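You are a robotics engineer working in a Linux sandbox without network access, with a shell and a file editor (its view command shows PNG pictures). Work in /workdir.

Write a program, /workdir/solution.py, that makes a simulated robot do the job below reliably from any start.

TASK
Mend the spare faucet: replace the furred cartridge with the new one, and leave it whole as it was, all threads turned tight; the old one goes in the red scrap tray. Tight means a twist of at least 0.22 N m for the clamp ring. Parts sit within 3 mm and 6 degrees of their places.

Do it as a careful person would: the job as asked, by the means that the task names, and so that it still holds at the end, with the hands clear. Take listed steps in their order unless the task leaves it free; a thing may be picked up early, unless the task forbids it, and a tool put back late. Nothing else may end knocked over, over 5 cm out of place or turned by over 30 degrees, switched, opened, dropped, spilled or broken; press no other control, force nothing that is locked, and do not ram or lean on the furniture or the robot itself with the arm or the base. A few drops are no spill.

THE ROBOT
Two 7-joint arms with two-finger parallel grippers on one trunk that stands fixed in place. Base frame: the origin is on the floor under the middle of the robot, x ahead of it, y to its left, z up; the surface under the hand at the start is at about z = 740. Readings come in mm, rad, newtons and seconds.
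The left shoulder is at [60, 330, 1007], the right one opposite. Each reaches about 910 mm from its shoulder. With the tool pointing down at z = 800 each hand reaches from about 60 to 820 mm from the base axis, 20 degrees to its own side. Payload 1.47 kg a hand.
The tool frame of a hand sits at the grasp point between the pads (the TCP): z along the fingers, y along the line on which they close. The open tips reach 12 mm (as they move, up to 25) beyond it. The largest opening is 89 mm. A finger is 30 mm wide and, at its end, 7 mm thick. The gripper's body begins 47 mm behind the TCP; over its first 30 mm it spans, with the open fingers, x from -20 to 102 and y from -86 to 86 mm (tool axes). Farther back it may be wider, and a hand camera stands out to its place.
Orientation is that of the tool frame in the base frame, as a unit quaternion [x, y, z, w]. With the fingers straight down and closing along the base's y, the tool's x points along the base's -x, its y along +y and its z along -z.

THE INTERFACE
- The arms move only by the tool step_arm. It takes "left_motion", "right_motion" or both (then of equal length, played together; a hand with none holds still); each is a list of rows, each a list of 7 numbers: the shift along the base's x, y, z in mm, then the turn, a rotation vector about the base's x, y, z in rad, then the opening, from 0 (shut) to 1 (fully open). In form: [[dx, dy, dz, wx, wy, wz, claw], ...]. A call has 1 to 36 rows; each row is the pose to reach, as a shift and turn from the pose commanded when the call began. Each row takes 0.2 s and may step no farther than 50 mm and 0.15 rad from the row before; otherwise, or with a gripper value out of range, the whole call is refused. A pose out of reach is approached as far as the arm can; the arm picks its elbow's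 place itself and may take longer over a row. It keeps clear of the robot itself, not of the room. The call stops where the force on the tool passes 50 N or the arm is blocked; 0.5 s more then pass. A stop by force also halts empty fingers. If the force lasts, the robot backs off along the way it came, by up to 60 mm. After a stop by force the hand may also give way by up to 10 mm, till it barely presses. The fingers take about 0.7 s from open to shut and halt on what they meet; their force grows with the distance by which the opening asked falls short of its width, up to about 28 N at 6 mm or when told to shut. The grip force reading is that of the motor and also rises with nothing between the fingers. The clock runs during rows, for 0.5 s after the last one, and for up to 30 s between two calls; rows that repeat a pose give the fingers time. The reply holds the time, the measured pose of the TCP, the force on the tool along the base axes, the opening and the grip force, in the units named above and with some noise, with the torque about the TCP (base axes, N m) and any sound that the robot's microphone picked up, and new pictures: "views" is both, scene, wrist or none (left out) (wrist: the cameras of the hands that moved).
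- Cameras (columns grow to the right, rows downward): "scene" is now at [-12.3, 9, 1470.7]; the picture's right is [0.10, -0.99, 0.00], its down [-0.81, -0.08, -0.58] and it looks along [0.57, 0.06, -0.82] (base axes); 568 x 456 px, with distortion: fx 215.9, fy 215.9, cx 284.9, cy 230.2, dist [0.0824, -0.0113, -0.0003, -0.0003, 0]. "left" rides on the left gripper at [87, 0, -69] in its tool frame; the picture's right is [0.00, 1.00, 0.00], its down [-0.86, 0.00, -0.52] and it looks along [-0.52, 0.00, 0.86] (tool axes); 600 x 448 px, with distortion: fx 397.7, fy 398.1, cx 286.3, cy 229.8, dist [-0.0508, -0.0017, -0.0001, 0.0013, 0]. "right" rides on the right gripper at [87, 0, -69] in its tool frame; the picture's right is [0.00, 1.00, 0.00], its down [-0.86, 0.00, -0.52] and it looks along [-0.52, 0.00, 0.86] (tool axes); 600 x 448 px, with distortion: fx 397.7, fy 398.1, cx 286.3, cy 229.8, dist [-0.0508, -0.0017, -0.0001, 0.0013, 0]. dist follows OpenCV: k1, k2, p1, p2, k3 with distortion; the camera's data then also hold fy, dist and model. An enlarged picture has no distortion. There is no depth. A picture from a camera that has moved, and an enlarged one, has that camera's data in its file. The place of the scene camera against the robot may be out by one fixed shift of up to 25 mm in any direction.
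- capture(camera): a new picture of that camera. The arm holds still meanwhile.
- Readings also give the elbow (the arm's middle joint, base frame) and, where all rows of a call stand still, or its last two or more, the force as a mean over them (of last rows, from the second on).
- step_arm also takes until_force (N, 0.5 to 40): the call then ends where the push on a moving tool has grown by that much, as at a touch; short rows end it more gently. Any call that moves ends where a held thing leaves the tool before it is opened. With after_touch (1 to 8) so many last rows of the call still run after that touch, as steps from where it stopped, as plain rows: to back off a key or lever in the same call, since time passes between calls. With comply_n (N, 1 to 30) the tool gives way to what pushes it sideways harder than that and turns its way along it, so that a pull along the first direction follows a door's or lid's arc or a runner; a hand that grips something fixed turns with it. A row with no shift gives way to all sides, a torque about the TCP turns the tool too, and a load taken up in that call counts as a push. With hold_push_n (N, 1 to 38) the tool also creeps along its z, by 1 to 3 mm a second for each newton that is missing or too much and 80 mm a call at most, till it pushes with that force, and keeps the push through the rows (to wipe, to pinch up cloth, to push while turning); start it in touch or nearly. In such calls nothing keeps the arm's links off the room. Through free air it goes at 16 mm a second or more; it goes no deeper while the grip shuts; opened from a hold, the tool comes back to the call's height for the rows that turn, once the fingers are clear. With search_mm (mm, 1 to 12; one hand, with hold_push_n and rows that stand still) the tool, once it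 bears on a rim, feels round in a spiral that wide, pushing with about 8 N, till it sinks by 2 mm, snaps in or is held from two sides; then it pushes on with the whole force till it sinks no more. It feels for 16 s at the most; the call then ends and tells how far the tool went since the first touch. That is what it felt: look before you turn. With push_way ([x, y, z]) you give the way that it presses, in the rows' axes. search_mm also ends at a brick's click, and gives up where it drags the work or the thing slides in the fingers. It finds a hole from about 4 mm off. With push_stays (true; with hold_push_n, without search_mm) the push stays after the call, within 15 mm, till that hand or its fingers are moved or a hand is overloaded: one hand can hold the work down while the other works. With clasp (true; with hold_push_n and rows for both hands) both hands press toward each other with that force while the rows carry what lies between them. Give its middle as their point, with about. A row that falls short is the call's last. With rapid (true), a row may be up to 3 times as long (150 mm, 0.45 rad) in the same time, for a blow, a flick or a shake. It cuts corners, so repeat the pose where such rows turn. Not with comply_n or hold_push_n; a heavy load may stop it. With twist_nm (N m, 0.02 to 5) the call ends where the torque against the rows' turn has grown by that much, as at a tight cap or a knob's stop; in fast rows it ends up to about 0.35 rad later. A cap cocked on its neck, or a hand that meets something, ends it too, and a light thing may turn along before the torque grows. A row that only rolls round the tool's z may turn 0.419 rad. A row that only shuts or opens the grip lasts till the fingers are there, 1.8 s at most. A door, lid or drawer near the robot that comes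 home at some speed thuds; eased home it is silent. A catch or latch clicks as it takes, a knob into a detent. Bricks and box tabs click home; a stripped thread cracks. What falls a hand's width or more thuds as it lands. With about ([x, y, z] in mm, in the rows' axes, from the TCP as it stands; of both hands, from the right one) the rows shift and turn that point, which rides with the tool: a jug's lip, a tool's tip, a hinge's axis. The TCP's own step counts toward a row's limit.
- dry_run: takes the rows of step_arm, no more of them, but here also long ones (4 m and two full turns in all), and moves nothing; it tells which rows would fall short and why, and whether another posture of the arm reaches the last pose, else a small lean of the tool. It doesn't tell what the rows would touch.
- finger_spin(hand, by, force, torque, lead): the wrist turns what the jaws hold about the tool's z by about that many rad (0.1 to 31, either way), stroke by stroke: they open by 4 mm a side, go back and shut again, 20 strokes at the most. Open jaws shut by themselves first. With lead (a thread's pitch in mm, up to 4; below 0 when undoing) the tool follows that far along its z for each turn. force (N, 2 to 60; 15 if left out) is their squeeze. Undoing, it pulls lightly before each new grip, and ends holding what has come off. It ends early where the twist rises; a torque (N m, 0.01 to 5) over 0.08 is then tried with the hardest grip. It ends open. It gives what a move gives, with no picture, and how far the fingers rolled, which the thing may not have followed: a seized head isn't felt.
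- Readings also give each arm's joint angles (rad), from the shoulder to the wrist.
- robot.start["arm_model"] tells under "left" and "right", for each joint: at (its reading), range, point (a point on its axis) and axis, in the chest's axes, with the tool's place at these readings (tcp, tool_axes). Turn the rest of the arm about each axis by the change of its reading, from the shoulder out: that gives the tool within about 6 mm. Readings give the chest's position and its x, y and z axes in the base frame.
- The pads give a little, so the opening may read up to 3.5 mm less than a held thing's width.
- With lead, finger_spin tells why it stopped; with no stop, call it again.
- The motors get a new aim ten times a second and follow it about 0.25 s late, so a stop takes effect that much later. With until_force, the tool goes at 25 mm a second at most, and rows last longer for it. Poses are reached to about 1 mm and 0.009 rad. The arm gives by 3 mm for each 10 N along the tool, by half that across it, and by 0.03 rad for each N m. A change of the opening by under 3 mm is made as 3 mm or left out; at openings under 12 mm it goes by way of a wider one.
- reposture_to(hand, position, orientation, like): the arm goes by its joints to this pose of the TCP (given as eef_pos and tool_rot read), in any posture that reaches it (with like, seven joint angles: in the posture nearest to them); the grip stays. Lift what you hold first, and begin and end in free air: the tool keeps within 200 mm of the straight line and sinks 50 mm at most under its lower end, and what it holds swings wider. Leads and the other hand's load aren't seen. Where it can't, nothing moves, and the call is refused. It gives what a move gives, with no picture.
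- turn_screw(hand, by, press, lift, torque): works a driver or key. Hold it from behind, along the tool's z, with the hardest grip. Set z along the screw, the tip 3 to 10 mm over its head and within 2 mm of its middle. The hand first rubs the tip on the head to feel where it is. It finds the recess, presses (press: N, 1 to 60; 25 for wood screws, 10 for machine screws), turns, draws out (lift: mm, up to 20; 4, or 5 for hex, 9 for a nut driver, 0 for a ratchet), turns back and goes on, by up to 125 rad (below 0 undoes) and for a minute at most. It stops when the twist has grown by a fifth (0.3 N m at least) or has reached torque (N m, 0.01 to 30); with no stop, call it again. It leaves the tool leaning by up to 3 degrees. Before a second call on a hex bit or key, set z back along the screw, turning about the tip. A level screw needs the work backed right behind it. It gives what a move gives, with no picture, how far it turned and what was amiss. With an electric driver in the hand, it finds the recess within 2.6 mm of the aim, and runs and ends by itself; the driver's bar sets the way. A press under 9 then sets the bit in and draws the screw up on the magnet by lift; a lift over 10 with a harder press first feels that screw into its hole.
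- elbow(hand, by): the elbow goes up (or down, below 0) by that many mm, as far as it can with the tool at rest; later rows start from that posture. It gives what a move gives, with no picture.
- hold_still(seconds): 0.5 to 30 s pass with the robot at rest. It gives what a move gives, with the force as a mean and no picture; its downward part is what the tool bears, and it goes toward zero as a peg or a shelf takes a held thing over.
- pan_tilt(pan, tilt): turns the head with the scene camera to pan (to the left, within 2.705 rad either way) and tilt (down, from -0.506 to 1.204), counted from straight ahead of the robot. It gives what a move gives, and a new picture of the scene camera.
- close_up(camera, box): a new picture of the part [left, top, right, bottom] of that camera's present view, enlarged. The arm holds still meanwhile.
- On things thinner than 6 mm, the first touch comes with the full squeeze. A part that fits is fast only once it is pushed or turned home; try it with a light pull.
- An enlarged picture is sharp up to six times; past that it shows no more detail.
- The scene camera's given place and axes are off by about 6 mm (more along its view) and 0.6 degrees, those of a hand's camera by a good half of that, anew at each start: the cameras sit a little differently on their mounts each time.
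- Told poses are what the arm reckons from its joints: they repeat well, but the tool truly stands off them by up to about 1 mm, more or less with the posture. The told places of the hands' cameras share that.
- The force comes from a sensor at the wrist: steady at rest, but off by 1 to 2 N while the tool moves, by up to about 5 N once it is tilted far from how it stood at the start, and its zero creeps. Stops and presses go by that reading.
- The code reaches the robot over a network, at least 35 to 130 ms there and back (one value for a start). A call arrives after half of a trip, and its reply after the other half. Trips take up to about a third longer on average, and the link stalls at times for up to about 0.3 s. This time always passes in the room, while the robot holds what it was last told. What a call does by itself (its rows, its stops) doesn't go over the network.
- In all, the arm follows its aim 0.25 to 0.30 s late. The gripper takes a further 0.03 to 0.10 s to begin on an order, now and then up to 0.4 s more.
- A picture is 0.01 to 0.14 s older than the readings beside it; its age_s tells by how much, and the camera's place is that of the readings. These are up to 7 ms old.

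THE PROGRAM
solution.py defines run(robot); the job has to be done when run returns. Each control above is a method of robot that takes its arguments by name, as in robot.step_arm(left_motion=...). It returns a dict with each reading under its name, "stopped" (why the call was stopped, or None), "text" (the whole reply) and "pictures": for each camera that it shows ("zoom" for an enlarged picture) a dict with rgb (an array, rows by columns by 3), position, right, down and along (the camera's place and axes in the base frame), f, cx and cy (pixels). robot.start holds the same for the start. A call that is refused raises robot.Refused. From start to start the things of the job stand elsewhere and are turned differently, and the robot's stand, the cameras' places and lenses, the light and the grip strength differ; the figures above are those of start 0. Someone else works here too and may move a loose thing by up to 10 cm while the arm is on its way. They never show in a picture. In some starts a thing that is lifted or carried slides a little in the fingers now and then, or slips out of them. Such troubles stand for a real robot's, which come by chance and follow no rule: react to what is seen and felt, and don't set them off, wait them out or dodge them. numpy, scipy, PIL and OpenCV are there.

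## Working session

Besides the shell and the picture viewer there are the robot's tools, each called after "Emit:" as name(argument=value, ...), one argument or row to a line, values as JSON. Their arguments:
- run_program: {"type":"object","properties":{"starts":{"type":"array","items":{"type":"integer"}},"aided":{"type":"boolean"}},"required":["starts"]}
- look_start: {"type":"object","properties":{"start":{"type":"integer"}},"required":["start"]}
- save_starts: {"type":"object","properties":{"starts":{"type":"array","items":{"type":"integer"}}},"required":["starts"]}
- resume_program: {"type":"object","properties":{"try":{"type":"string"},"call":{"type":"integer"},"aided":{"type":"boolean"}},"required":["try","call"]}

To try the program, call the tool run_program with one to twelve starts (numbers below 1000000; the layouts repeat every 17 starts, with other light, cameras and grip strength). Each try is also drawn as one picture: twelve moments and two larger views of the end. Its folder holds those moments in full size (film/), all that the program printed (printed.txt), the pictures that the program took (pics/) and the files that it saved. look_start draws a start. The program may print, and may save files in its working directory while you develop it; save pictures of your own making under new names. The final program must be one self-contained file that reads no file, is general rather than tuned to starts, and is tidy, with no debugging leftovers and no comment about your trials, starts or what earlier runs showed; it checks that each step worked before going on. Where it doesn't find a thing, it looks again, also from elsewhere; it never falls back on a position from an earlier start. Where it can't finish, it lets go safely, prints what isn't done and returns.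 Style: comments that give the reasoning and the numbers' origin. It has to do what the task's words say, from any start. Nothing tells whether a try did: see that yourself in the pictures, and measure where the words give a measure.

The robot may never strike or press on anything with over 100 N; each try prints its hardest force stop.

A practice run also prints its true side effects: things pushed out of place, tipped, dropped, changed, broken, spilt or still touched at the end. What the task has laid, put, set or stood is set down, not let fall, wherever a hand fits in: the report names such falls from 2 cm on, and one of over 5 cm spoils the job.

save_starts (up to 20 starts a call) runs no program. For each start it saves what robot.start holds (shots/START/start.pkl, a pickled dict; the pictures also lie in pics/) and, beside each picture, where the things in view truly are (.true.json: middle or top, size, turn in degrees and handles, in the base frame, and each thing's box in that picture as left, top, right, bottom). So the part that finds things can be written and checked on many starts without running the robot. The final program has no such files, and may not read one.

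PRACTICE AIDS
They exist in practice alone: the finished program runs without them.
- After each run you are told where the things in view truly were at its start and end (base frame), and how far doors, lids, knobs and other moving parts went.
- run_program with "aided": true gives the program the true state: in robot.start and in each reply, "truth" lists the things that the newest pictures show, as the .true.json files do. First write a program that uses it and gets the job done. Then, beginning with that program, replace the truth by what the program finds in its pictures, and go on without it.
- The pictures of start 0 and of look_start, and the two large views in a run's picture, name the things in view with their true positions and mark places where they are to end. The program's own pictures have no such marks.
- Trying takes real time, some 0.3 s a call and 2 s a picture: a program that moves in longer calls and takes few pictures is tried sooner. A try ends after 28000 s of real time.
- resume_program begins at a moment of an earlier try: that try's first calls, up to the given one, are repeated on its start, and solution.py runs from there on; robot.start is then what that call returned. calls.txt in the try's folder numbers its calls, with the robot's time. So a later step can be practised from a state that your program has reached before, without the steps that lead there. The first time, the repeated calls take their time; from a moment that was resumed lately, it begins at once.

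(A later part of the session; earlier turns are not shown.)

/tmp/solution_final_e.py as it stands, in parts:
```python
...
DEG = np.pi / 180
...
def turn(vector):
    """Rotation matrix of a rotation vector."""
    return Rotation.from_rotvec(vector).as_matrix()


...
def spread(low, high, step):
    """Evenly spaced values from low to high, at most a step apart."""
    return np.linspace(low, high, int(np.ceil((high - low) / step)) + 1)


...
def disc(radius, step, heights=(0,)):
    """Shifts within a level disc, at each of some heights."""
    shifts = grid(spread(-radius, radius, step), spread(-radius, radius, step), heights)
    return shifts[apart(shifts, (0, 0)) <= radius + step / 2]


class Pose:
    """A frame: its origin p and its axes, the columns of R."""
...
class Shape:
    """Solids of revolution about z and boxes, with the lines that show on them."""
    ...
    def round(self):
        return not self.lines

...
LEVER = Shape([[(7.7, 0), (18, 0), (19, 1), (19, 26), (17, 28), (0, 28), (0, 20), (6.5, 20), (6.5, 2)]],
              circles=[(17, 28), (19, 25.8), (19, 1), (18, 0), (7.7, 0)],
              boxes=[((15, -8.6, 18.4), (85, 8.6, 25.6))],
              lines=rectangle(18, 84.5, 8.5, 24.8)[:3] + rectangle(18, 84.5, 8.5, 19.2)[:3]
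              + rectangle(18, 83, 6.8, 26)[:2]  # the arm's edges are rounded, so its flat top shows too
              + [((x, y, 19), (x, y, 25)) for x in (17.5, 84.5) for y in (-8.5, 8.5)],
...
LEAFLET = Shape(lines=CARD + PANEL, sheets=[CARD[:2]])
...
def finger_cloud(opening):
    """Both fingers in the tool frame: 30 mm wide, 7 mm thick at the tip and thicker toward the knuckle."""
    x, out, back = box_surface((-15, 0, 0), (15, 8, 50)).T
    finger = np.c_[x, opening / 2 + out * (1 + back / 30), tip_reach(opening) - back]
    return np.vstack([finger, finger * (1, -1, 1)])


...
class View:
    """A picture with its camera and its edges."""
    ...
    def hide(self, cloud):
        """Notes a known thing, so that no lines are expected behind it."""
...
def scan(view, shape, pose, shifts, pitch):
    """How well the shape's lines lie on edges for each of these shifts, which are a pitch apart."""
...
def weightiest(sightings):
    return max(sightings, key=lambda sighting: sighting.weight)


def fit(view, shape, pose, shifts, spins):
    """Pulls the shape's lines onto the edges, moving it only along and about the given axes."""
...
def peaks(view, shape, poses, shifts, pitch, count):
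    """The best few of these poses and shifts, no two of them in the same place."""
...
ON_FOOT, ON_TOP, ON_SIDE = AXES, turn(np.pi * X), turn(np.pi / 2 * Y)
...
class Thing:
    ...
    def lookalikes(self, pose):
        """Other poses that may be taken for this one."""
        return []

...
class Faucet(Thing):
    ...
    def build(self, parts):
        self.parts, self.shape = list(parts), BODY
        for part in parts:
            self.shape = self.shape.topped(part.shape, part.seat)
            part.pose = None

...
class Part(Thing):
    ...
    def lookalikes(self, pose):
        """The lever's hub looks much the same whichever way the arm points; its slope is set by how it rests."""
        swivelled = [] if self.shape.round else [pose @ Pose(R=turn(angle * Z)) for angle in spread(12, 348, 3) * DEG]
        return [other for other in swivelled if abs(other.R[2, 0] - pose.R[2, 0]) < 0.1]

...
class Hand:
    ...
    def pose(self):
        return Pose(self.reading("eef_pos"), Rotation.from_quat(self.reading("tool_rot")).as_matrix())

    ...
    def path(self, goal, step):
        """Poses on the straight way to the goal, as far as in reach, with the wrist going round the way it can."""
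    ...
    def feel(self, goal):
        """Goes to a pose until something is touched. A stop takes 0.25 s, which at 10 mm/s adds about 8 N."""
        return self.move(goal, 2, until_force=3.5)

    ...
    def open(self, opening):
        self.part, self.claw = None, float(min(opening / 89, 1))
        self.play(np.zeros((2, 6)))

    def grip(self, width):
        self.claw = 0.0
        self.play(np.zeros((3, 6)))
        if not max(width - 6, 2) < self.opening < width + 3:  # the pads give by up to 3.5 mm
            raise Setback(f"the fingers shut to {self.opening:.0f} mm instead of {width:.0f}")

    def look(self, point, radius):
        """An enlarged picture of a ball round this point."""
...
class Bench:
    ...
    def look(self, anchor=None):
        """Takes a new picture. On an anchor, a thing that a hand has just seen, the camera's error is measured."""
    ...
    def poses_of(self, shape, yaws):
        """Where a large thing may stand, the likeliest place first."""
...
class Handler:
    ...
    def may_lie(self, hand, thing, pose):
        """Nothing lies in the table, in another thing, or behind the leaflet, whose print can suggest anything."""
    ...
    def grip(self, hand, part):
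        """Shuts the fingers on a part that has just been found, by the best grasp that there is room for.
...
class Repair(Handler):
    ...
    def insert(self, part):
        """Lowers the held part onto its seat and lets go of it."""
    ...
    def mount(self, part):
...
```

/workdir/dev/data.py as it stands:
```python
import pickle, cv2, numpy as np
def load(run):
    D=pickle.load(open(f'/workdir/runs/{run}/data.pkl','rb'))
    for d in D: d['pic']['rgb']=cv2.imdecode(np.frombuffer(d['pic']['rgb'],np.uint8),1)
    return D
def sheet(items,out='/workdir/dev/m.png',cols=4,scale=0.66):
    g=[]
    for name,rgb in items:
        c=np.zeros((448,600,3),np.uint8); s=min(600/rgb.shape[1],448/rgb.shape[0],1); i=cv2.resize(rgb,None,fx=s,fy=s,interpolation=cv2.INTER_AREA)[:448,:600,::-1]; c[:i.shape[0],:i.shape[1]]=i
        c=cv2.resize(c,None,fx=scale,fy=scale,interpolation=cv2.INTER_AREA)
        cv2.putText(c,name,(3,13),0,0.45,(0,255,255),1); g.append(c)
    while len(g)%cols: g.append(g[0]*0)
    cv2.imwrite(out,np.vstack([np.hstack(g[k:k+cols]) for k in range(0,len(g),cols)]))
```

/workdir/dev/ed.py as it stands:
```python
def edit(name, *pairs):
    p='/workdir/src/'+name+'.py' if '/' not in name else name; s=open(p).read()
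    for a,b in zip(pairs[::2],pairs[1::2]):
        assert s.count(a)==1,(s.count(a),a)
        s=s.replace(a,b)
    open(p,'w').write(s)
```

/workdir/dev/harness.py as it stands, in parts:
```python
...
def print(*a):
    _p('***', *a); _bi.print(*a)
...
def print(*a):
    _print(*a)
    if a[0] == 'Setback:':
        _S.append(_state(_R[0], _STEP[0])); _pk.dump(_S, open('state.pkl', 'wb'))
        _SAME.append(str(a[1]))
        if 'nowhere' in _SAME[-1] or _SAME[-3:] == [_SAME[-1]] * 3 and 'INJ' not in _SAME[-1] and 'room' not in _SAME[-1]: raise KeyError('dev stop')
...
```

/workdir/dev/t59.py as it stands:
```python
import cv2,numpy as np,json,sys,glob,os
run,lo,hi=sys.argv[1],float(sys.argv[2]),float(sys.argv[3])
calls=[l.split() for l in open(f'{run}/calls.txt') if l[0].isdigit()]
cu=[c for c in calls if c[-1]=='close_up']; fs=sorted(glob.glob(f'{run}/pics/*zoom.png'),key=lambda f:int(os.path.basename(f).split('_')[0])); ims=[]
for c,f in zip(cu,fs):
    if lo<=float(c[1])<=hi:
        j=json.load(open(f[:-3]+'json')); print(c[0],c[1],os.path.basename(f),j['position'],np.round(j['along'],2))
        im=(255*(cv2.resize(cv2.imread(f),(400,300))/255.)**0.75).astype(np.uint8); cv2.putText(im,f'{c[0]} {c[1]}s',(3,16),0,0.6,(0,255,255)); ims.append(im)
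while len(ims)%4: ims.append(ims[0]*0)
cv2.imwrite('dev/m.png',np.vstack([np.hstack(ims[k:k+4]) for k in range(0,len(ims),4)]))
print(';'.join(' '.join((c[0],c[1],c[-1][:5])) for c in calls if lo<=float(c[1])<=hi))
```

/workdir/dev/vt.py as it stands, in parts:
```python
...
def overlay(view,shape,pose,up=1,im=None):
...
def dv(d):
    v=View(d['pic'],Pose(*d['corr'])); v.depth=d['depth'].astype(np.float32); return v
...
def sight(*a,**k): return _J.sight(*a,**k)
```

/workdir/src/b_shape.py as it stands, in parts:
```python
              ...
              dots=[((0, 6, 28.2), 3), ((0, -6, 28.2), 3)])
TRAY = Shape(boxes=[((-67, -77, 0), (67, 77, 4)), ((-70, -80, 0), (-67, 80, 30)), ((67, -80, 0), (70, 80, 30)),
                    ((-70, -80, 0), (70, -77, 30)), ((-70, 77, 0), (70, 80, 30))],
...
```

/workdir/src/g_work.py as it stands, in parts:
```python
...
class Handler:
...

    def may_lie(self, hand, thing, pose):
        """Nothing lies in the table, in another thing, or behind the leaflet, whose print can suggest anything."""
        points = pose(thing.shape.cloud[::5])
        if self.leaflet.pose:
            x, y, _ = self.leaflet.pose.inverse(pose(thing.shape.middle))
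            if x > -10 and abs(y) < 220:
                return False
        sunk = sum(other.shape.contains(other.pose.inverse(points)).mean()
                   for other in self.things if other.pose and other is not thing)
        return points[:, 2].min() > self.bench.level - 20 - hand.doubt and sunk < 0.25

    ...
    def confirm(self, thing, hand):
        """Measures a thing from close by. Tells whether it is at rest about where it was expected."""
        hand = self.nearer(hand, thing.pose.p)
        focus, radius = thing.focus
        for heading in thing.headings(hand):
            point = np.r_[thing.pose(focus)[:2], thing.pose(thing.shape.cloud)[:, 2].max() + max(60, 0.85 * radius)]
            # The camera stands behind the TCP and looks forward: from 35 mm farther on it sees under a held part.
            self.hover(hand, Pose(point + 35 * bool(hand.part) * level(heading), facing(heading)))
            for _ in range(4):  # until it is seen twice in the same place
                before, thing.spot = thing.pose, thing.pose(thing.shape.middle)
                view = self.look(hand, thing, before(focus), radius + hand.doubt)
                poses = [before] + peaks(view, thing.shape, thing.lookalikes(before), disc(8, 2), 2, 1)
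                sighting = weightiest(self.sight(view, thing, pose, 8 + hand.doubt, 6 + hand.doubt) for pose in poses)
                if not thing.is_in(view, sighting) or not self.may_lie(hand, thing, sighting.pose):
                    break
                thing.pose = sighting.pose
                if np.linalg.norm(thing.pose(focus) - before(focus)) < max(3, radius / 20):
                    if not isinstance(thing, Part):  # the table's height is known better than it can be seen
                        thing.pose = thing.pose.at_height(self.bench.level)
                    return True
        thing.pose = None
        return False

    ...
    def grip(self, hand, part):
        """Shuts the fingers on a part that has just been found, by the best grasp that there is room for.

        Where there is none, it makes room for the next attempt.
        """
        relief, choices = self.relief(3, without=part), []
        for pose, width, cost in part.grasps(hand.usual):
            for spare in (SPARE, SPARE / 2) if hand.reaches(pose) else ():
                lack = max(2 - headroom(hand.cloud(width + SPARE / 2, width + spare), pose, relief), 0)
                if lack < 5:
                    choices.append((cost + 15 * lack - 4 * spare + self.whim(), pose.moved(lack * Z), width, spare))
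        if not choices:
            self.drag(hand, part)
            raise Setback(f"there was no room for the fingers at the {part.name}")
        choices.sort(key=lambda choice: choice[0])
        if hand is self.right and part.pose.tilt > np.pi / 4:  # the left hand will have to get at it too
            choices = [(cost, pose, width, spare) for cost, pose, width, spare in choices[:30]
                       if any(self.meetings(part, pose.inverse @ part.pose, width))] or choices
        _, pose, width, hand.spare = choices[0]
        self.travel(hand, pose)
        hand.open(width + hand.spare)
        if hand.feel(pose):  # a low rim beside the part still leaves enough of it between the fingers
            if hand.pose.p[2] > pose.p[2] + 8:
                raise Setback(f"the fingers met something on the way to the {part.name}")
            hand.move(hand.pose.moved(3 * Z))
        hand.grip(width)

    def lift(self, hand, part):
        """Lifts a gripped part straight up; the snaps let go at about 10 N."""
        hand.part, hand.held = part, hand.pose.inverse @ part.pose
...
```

```bash
cd /workdir; python3 dev/t59.py runs/063_start95205 560 700 | cut -c1-1500
```

```text
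304 561.2 347_zoom.png [659.4, -222.3, 898.7] [-0.   -0.52 -0.85]
320 599.2 364_zoom.png [553.0, 20.6, 1015.5] [-0.   -0.52 -0.85]
322 601.9 366_zoom.png [659.1, -198.2, 1014.7] [-0.   -0.52 -0.86]
325 617.9 369_zoom.png [659.7, -420.7, 1015.1] [-0.    0.51 -0.86]
326 628.1 370_zoom.png [659.7, -421.2, 1014.9] [-0.    0.51 -0.86]
330 639.9 375_zoom.png [681.3, -90.8, 898.0] [ 0.   -0.52 -0.85]
346 676.7 392_zoom.png [682.7, -91.3, 896.6] [-0.01 -0.52 -0.85]
303 561.1 step_;304 561.2 close;305 563.8 step_;306 565.0 step_;307 569.3 step_;308 571.0 step_;309 572.9 step_;310 573.9 step_;311 576.6 step_;312 579.2 hold_;313 580.5 step_;314 583.6 step_;315 587.3 step_;316 588.5 pan_t;317 593.2 step_;318 594.9 step_;319 599.0 step_;320 599.2 close;321 601.7 step_;322 601.9 close;323 616.5 step_;324 617.8 step_;325 617.9 close;326 628.1 close;327 636.8 step_;328 638.1 step_;329 639.7 step_;330 639.9 close;331 644.0 step_;332 644.9 step_;333 646.4 step_;334 650.7 step_;335 652.4 step_;336 655.0 hold_;337 656.3 step_;338 659.4 step_;339 661.3 step_;340 664.6 step_;341 665.7 pan_t;342 669.6 step_;343 671.3 step_;344 674.6 step_;345 676.5 step_;346 676.7 close;347 678.8 step_;348 681.9 step_;349 683.0 step_;350 684.5 step_;351 688.3 step_;352 690.0 step_;353 692.7 hold_;354 694.4 step_;355 697.5 step_;356 699.1 step_
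```

View /workdir/dev/m.png

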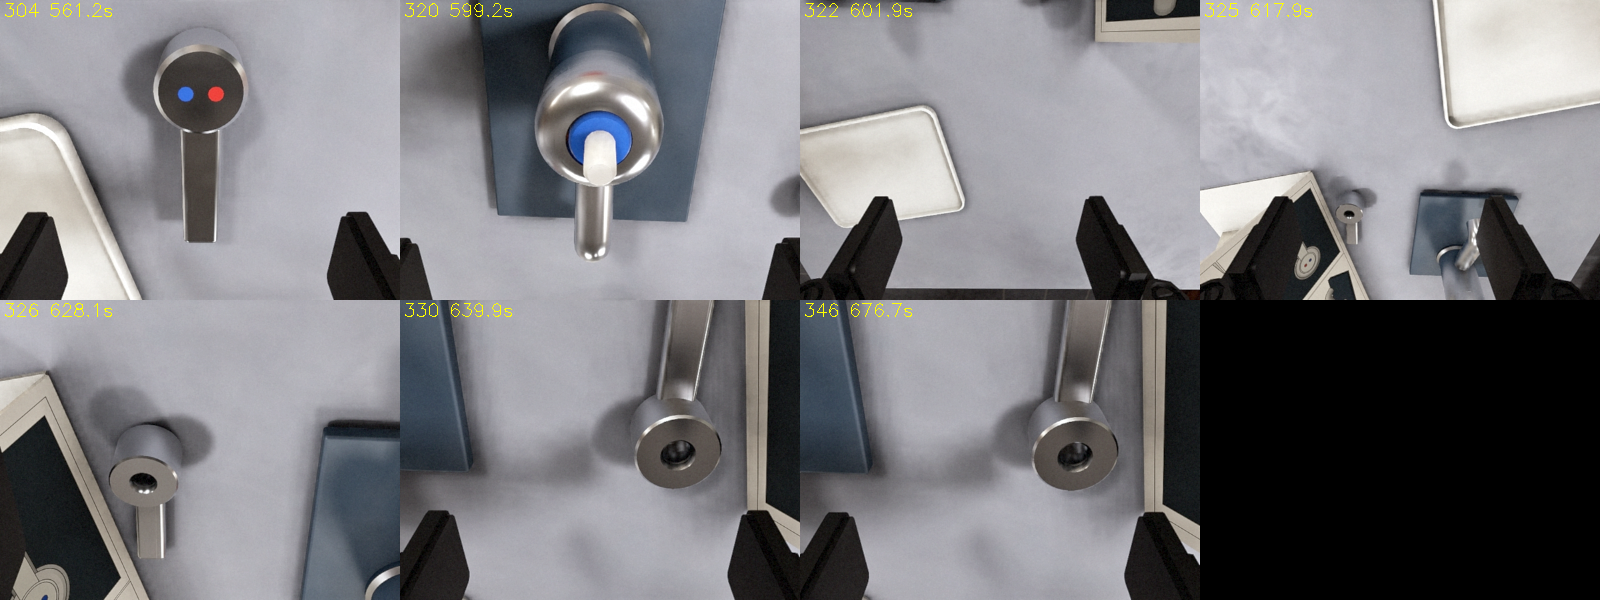

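```bash
cd /workdir; cat > dev/t61.py <<'E'
exec(open('/workdir/dev/vt.py').read())
import json
r='/workdir/runs/063_start95205/pics/'
def pic(f):
    j=json.load(open(f'{r}{f}.json')); j['rgb']=cv2.imread(f'{r}{f}.png')[...,::-1]; return j
j=Repair(_Rb); j.bench.level=740; j.right.doubt=0; mount=j.right.mount
j.faucet.build([j.new,j.ring,j.dome]); j.faucet.pose=Pose((554,-67,740),turn(-93*DEG*Z))
sc=sorted(glob.glob(r+'*scene.png')); print([s[-13:] for s in sc])
for f in (sc[2],sc[3],sc[4]):
    j.bench.link=lambda *a,**k: dict(pictures=dict(scene=pic(f[-13:-4])))
    j.bench.look(j.faucet); P=j.bench.poses_of(LEAFLET,spread(-40,40,2.5)*DEG); j.leaflet.pose=P[0]; print(P[0].p,P[0].yaw/DEG)
true=Pose((717.3,-175,768),turn(87*DEG*Z)@ON_TOP); g=[]
for n in (369,370,375):
    v=View(pic(f'{n}_zoom')); tool=v.camera@mount.inverse; v.hide(tool(finger_cloud(89)))
    for o in (j.faucet,j.leaflet): v.hide(o.pose(o.shape.cloud))
    for name,p in (('true',true),('false',true@Pose(R=turn(-95*DEG*Z)))):
        s=j.sight(v,j.lever,p,8,6); print(n,name,s.pose.p,round(s.pose.yaw/DEG),round(s.pose.tilt/DEG),round(s.quality,2),s.count,round(s.weight,1),j.may_lie(j.right,j.lever,s.pose),'scan',scan(v,LEVER,s.pose,disc(2,1),2).max().round(2))
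        g.append(overlay(v,LEVER,s.pose)[...,::-1])
    if n==375:
        for q in peaks(v,LEVER,j.lever.lookalikes(s.pose),disc(8,2),2,1): print('lookalike',q.p,q.yaw/DEG)
cv2.imwrite('dev/m.png',np.vstack([np.hstack(g[k::2]) for k in (0,1)]))
E
python3 dev/t61.py
```

```text
['000_scene.png', '005_scene.png', '048_scene.png', '360_scene.png', '387_scene.png', '405_scene.png', '423_scene.png', '439_scene.png', '455_scene.png', '471_scene.png', '487_scene.png']
[734. -24. 740.] 12.499999999999998
[734. -24. 740.] 12.499999999999998
[734. -24. 740.] 12.499999999999998
369 true [ 714.72 -179.65  768.  ] 87 180 0.34 350 2.6 True scan 2.4
369 false [ 714.05 -178.39  768.  ] -172 180 0.29 388 1.8 True scan 1.79
370 true [ 714.48 -177.97  768.  ] 85 180 0.39 327 3.5 True scan 2.0
370 false [ 714.51 -177.93  768.  ] -175 180 0.32 386 2.4 True scan 1.53
375 true [ 714.75 -178.09  760.62] 87 180 0.73 298 9.1 True scan 1.75
375 false [ 714.73 -178.05  760.7 ] 178 180 0.59 373 7.6 True scan 1.67
lookalike [ 714.73 -178.05  760.7 ] -83.41335886599724
```

View /workdir/dev/m.png

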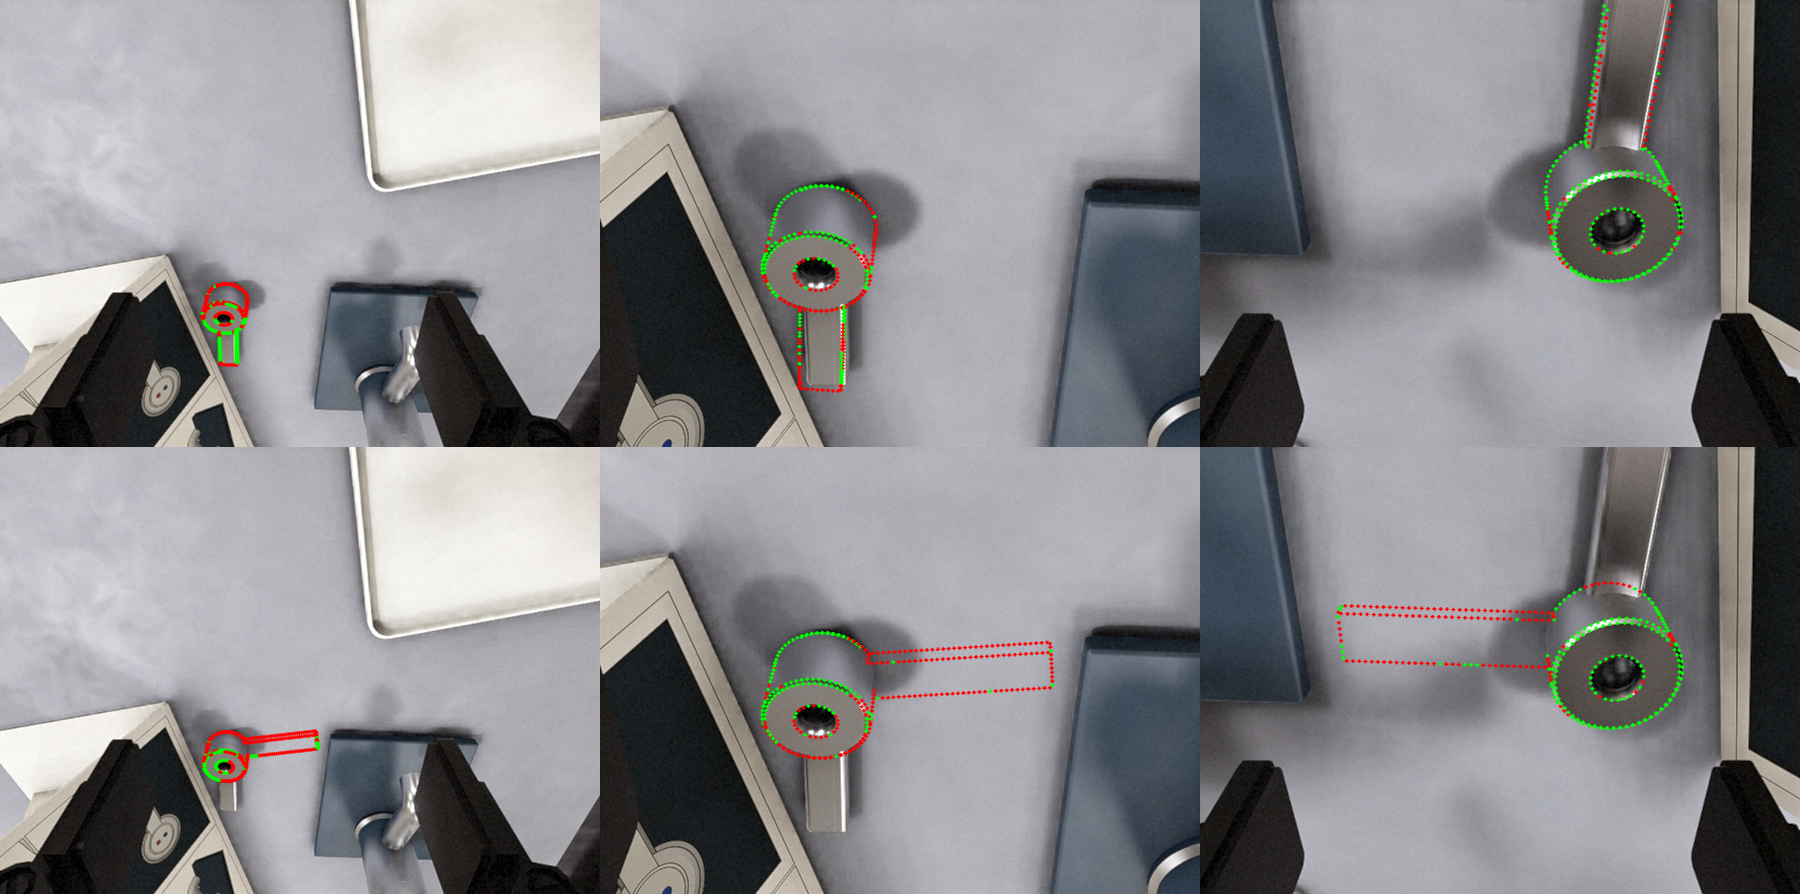

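```bash
cd /workdir; cat > dev/t62.py <<'E'
exec(open('/workdir/dev/vt.py').read())
import sys,time,os
ARM=Shape(LEVER.sections,boxes=LEVER.boxes,lines=LEVER.lines)
j=Repair(_Rb); j.bench.level=740; j.right.doubt=0; j.leaflet.pose=None; part=j.lever
files=sorted(glob.glob('/workdir/runs/0[3456]*/data.pkl')); files=[f for f in files if int(f.split('/')[3][:3])>=33][int(sys.argv[1])::2]
out=[]
for f in files:
    D=pickle.load(open(f,'rb'))
    for i,d in enumerate(D):
        if d['tag']!='confirm' or d['name']!='lever': continue
        t=d['truth'].get('faucet lever')
        if not t: continue
        if t['tilt']<5 and len(out)%1==0 and np.random.rand()<0.6: continue
        if isinstance(d['pic']['rgb'],bytes): d['pic']['rgb']=cv2.imdecode(np.frombuffer(d['pic']['rgb'],np.uint8),1)
        v=dv(d); s=j.sight(v,part,Pose(*d['prior']),8,6)
        if s.weight<3.2: continue
        err=np.linalg.norm(s.pose(LEVER.middle)-t['centre'])
        a=fit(v,ARM,s.pose,(X,Y),Z)
        r=peaks(v,ARM,part.lookalikes(s.pose),disc(2,2),2,1); rs=r and j.sight(v,part,r[0],2,2); ra=r and fit(v,ARM,rs.pose,(X,Y),Z)
        print(f.split('/')[3],round(d['t']),'tilt',t['tilt'],'err',round(err),'w',round(s.weight,1),'arm',round(a.quality,2),a.count,round(a.weight,1),'| rival',*([round(float(np.linalg.norm(rs.pose(LEVER.middle)-t['centre']))),round(rs.weight,1),round(ra.quality,2),ra.count,round(ra.weight,1)] if r else []),flush=True)
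E
(python3 dev/t62.py 0 > /tmp/t62_0.txt 2>&1 &) ; python3 dev/t62.py 1 > /tmp/t62_1.txt 2>&1; sleep 20; cat /tmp/t62_?.txt | wc -l; echo "--- right poses, weakest arms"; cat /tmp/t62_?.txt | awk '$6<4' | sort -k12 -g | head -22; echo "--- wrong poses"; cat /tmp/t62_?.txt | awk '$6>=4' | head -30; echo "--- strongest rivals of right poses"; cat /tmp/t62_?.txt | awk '$6<4 && NF>14 && $15>8' | sort -k19 -gr | head -8;  echo "--- rival by full weight"; cat /tmp/t62_?.txt | awk '$6<4 && NF>14 && $15>8 && $16>$8-0.5'
```

```text
127
--- right poses, weakest arms
038_start111 558 tilt 0 err 0 w 10.1 arm 0.31 252 1.8 | rival 18 7.2 0.27 253 1.0
033_start2 1259 tilt 89 err 2 w 5.0 arm 0.39 178 2.6 | rival 65 2.1 0.21 121 0.2
055_start81012 1124 tilt 89 err 2 w 6.6 arm 0.39 206 2.8 | rival 66 6.6 0.43 115 2.4
039_start115 821 tilt 0 err 1 w 11.3 arm 0.4 218 2.9 | rival 3 8.2 0.33 245 2.0
045_start145 605 tilt 0 err 1 w 11.0 arm 0.39 236 2.9 | rival 7 8.0 0.24 220 0.6
033_start2 1507 tilt 89 err 2 w 3.6 arm 0.43 177 3.1 | rival 64 1.4 0.28 127 0.9
040_start134 113 tilt 0 err 1 w 10.8 arm 0.42 217 3.2 | rival 7 7.7 0.37 224 2.5
037_start8 1017 tilt 89 err 0 w 7.2 arm 0.42 248 3.4 | rival 65 3.9 0.19 152 -0.1
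037_start8 250 tilt 89 err 1 w 8.5 arm 0.42 244 3.5 | rival 65 5.5 0.28 132 0.9
033_start2 1674 tilt 89 err 1 w 3.6 arm 0.47 177 3.6 | rival 61 2.0 0.31 134 1.3
056_start81012 966 tilt 89 err 1 w 8.5 arm 0.45 217 3.6 | rival 66 11.5 0.39 140 2.3
033_start2 1000 tilt 89 err 2 w 5.8 arm 0.47 181 3.7 | rival 65 3.0 0.3 133 1.2
033_start2 1507 tilt 89 err 2 w 4.8 arm 0.48 177 3.7 | rival 65 5.2 0.37 94 1.7
033_start2 1674 tilt 89 err 2 w 3.7 arm 0.48 178 3.7 | rival 64 1.3 0.19 114 -0.1
033_start2 1674 tilt 89 err 2 w 4.1 arm 0.47 180 3.7 | rival 64 1.7 0.19 106 -0.1
037_start8 1017 tilt 89 err 0 w 6.8 arm 0.44 242 3.7 | rival 65 4.5 0.25 135 0.5
037_start8 250 tilt 89 err 1 w 8.5 arm 0.44 242 3.7 | rival 65 5.5 0.31 120 1.2
033_start2 1482 tilt 89 err 2 w 3.5 arm 0.48 178 3.8 | rival 66 3.8 0.32 102 1.2
056_start81012 966 tilt 89 err 1 w 7.3 arm 0.47 210 3.9 | rival 66 6.1 0.4 121 2.2
033_start2 1507 tilt 89 err 1 w 3.8 arm 0.51 178 4.1 | rival 65 6.2 0.38 104 1.8
045_start143 122 tilt 0 err 2 w 12.3 arm 0.48 220 4.1 | rival 7 8.2 0.39 236 3.0
033_start2 1122 tilt 89 err 0 w 3.7 arm 0.52 180 4.3 | rival 66 0.8 0.19 101 -0.1
--- wrong poses
033_start2 1000 tilt 89 err 4 w 4.2 arm 0.48 180 3.7 | rival 66 1.2 0.23 84 0.3
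033_start2 1259 tilt 89 err 5 w 4.6 arm 0.55 179 4.7 | rival 65 1.4 0.17 114 -0.3
--- strongest rivals of right poses
045_start151 124 tilt 0 err 1 w 13.2 arm 0.81 226 9.2 | rival 10 8.2 0.62 238 6.5
035_start13 548 tilt 0 err 1 w 12.6 arm 0.62 228 6.4 | rival 40 8.5 0.55 222 5.2
038_start108 116 tilt 0 err 0 w 12.4 arm 0.7 216 7.3 | rival 12 8.6 0.49 224 4.3
039_start125 616 tilt 0 err 1 w 13.5 arm 0.61 251 6.4 | rival 42 9.0 0.47 221 4.0
040_start131 120 tilt 0 err 1 w 11.2 arm 0.52 227 4.8 | rival 34 8.6 0.42 259 3.6
039_start114 696 tilt 0 err 1 w 13.0 arm 0.66 218 6.8 | rival 29 9.3 0.42 256 3.6
038_start102 650 tilt 0 err 1 w 12.5 arm 0.57 231 5.6 | rival 25 9.0 0.42 260 3.6
045_start153 635 tilt 0 err 1 w 12.4 arm 0.56 239 5.6 | rival 21 8.2 0.42 256 3.5
--- rival by full weight
033_start2 1296 tilt 89 err 2 w 3.9 arm 0.66 166 6.0 | rival 66 3.9 0.27 63 0.5
033_start2 1296 tilt 89 err 3 w 3.8 arm 0.6 165 5.1 | rival 66 3.6 0.37 64 1.3
033_start2 1326 tilt 89 err 3 w 3.9 arm 0.62 200 6.0 | rival 65 3.7 0.29 116 1.0
033_start2 1482 tilt 89 err 2 w 3.5 arm 0.48 178 3.8 | rival 66 3.8 0.32 102 1.2
033_start2 1507 tilt 89 err 1 w 3.8 arm 0.51 178 4.1 | rival 65 6.2 0.38 104 1.8
033_start2 1507 tilt 89 err 2 w 4.8 arm 0.48 177 3.7 | rival 65 5.2 0.37 94 1.7
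055_start81012 1124 tilt 89 err 2 w 6.6 arm 0.39 206 2.8 | rival 66 6.6 0.43 115 2.4
034_start2 888 tilt 89 err 0 w 3.5 arm 0.63 157 5.4 | rival 66 3.8 0.37 61 1.3
034_start2 889 tilt 89 err 3 w 3.4 arm 0.63 192 5.9 | rival 67 3.8 0.46 51 1.8
056_start81012 966 tilt 89 err 1 w 8.5 arm 0.45 217 3.6 | rival 66 11.5 0.39 140 2.3
```

```bash
cd /workdir; echo "rival arm beats right pose:"; cat /tmp/t62_?.txt | awk '$6<4 && NF>14 && $19>$12-0.6'; python3 - <<'E'
import sys,re; sys.path.insert(0,'dev')
from ed import edit
edit('b_shape','''TRAY = Shape(''','''ARM = Shape(LEVER.sections, boxes=LEVER.boxes, lines=LEVER.lines)  # the lever without its hub's circles
TRAY = Shape(''')
edit('g_work','''                poses = [before] + peaks(view, thing.shape, thing.lookalikes(before), disc(8, 2), 2, 1)
                sighting = weightiest(self.sight(view, thing, pose, 8 + hand.doubt, 6 + hand.doubt) for pose in poses)
''','''                sighting = self.swivel(view, thing, self.sight(view, thing, before, 8 + hand.doubt, 6 + hand.doubt))
''','''    def may_lie(self, hand, thing, pose):
''','''    def swivel(self, view, thing, sighting):
        """Turns a sighting of the lever round its hub if the arm's own lines clearly speak for another direction."""
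        for pose in peaks(view, ARM, thing.lookalikes(sighting.pose), disc(2, 2), 2, 1):
            rival = self.sight(view, thing, pose, 2, 2)
            old, new = (fit(view, ARM, each.pose, (X, Y), Z).weight for each in (sighting, rival))
            if new > old + 1:  # chance scatters a weight by 0.4
                return rival
        return sighting

    def may_lie(self, hand, thing, pose):
''','''        hand.open(width + hand.spare)
        if hand.feel(pose):''','''        hand.open(width + hand.spare)
        seen, part.pose = part.pose, None  # if the grasp fails, it was moved or wrongly seen, and has to be sought anew
        if hand.feel(pose):''','''        hand.grip(width)

    def lift''','''        hand.grip(width)
        part.pose = seen

    def lift''')
s=open('dev/t61.py').read()
s=s.replace("    if n==375:\n        for q in peaks(v,LEVER,j.lever.lookalikes(s.pose),disc(8,2),2,1): print('lookalike',q.p,q.yaw/DEG)\n","    q=j.swivel(v,j.lever,s); print('  swivel',q.pose.p,round(q.pose.yaw/DEG),q.weight,[fit(v,ARM,e.pose,(X,Y),Z).weight for e in (s,q)])\n")
open('dev/t61.py','w').write(s)
E
python3 dev/t61.py | tail -9; awk 'length>120' src/*.py;  python3 dev/t59.py runs/063_start95207 395 640 | cut -c1-1200 | grep zoom
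```

```text
rival arm beats right pose:
055_start81012 1124 tilt 89 err 2 w 6.6 arm 0.39 206 2.8 | rival 66 6.6 0.43 115 2.4
057_start81012 1045 tilt 0 err 1 w 12.5 arm 0.65 215 6.7 | rival 2 10.8 0.65 218 6.6
039_start127 117 tilt 0 err 1 w 11.4 arm 0.6 232 6.1 | rival 3 9.4 0.59 233 5.9
045_start144 117 tilt 0 err 1 w 12.8 arm 0.57 228 5.6 | rival 3 9.8 0.54 227 5.1
369 true [ 714.72 -179.65  768.  ] 87 180 0.34 350 2.6 True scan 2.4
369 false [ 714.05 -178.39  768.  ] -172 180 0.29 388 1.8 True scan 1.79
  swivel [ 714.13 -178.36  768.  ] 86 2.4030751362876006 [np.float64(-1.072485703255212), np.float64(2.729783443034435)]
370 true [ 714.48 -177.97  768.  ] 85 180 0.39 327 3.5 True scan 2.0
370 false [ 714.51 -177.93  768.  ] -175 180 0.32 386 2.4 True scan 1.53
  swivel [ 714.51 -177.93  768.  ] -175 2.394411181946569 [np.float64(0.0656061838262374), np.float64(0.0656061838262374)]
375 true [ 714.75 -178.09  760.62] 87 180 0.73 298 9.1 True scan 1.75
375 false [ 714.73 -178.05  760.7 ] 178 180 0.59 373 7.6 True scan 1.67
  swivel [ 714.7  -178.01  760.77] 88 9.516846942730355 [np.float64(1.0712575268111393), np.float64(3.7385343863681664)]
221 402.9 258_zoom.png [482.0, 84.3, 1014.2] [-0.   -0.52 -0.86]
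224 408.1 262_zoom.png [718.9, -302.4, 887.2] [ 0.01 -0.52 -0.86]
233 427.6 271_zoom.png [481.5, 48.3, 1014.2] [ 0.   -0.52 -0.86]
235 429.2 274_zoom.png [480.5, 83.9, 1000.6] [ 0.01 -0.52 -0.86]
238 438.3 277_zoom.png [483.0, 83.9, 935.8] [ 0.   -0.51 -0.86]
276 525.9 318_zoom.png [481.5, 84.2, 976.1] [-0.   -0.52 -0.86]
277 526.1 319_zoom.png [481.6, 84.2, 976.2] [-0.   -0.52 -0.86]
284 545.9 327_zoom.png [478.5, 85.2, 978.7] [ 0.   -0.52 -0.86]
318 612.1 363_zoom.png [481.0, 48.6, 1015.4] [ 0.   -0.52 -0.86]
320 613.6 365_zoom.png [479.1, 83.9, 999.6] [ 0.   -0.52 -0.86]
```

View /workdir/dev/m.png

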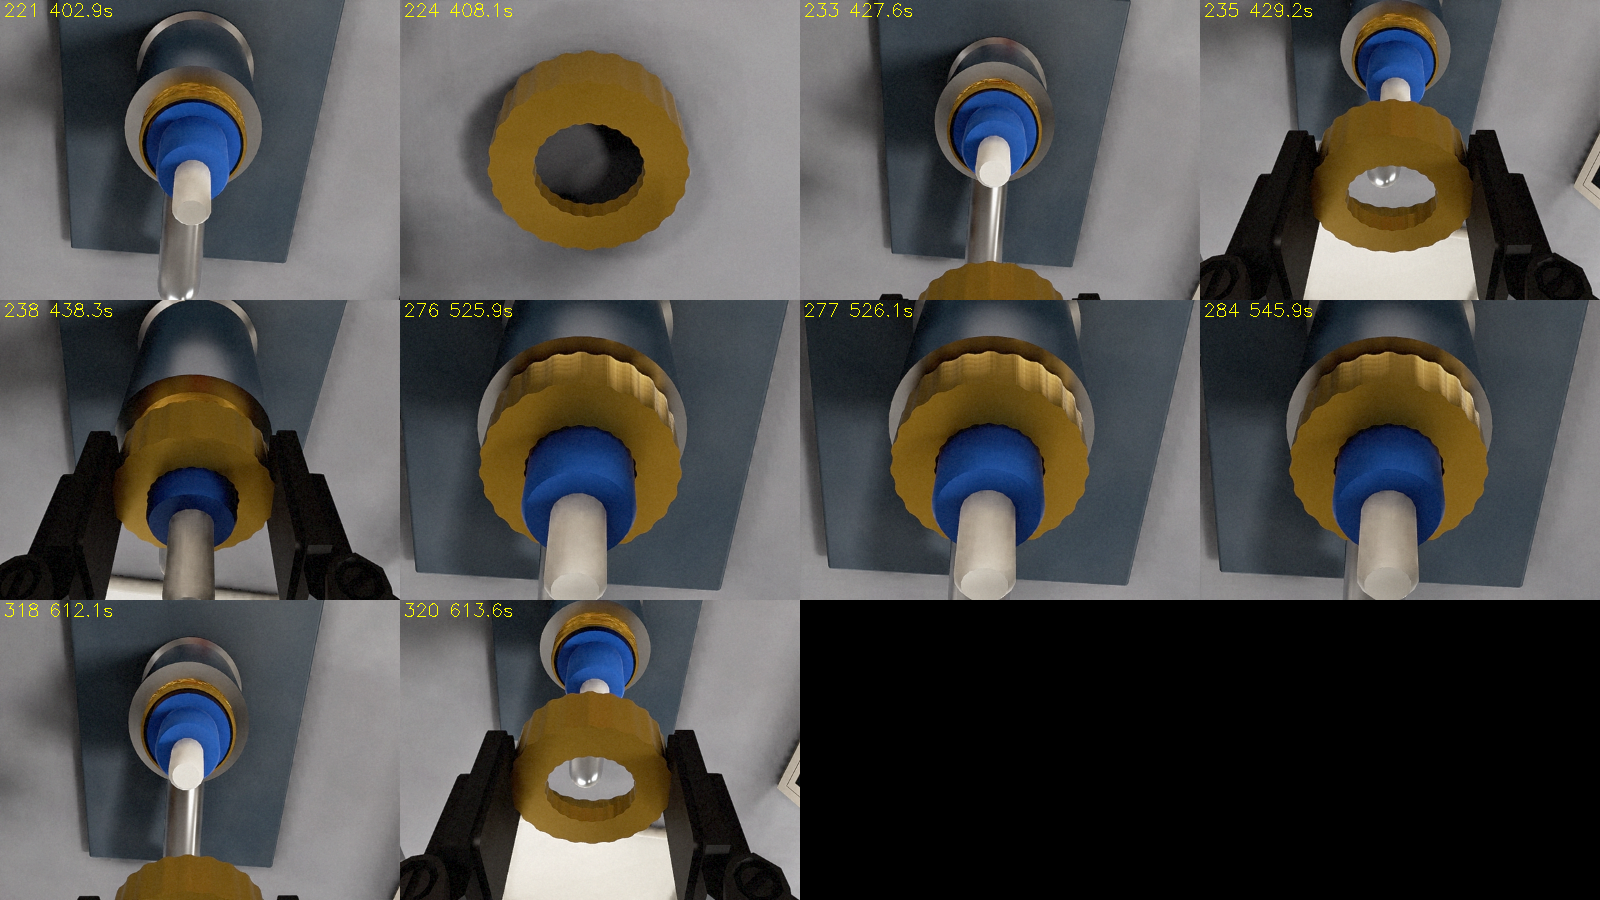

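```bash
cd /workdir && cat dev/build.sh && bash dev/build.sh final && md5sum solution.py && wc -l solution.py && awk 'length>120' solution.py | head && python3 -m pyflakes solution.py; ls runs | tail -15
```

```text
cd /workdir; if [ "$1" = final ]; then cat src/*.py > solution.py; else cat src/*.py dev/harness.py $@ > solution.py; fi; python3 -c "import ast;ast.parse(open('solution.py').read())"; wc -l solution.py; python3 -m pyflakes solution.py 2>/dev/null | head
1600 solution.py
e97145313f71fb3c8ea6c1677b3bf7c3  solution.py
1600 solution.py
062_start94108
062_start94109
062_start94111
063_start95201
063_start95202
063_start95203
063_start95204
063_start95205
063_start95206
063_start95207
063_start95208
063_start95209
063_start95210
063_start95211
063_start95212
python3.13: No module named pyflakes
```

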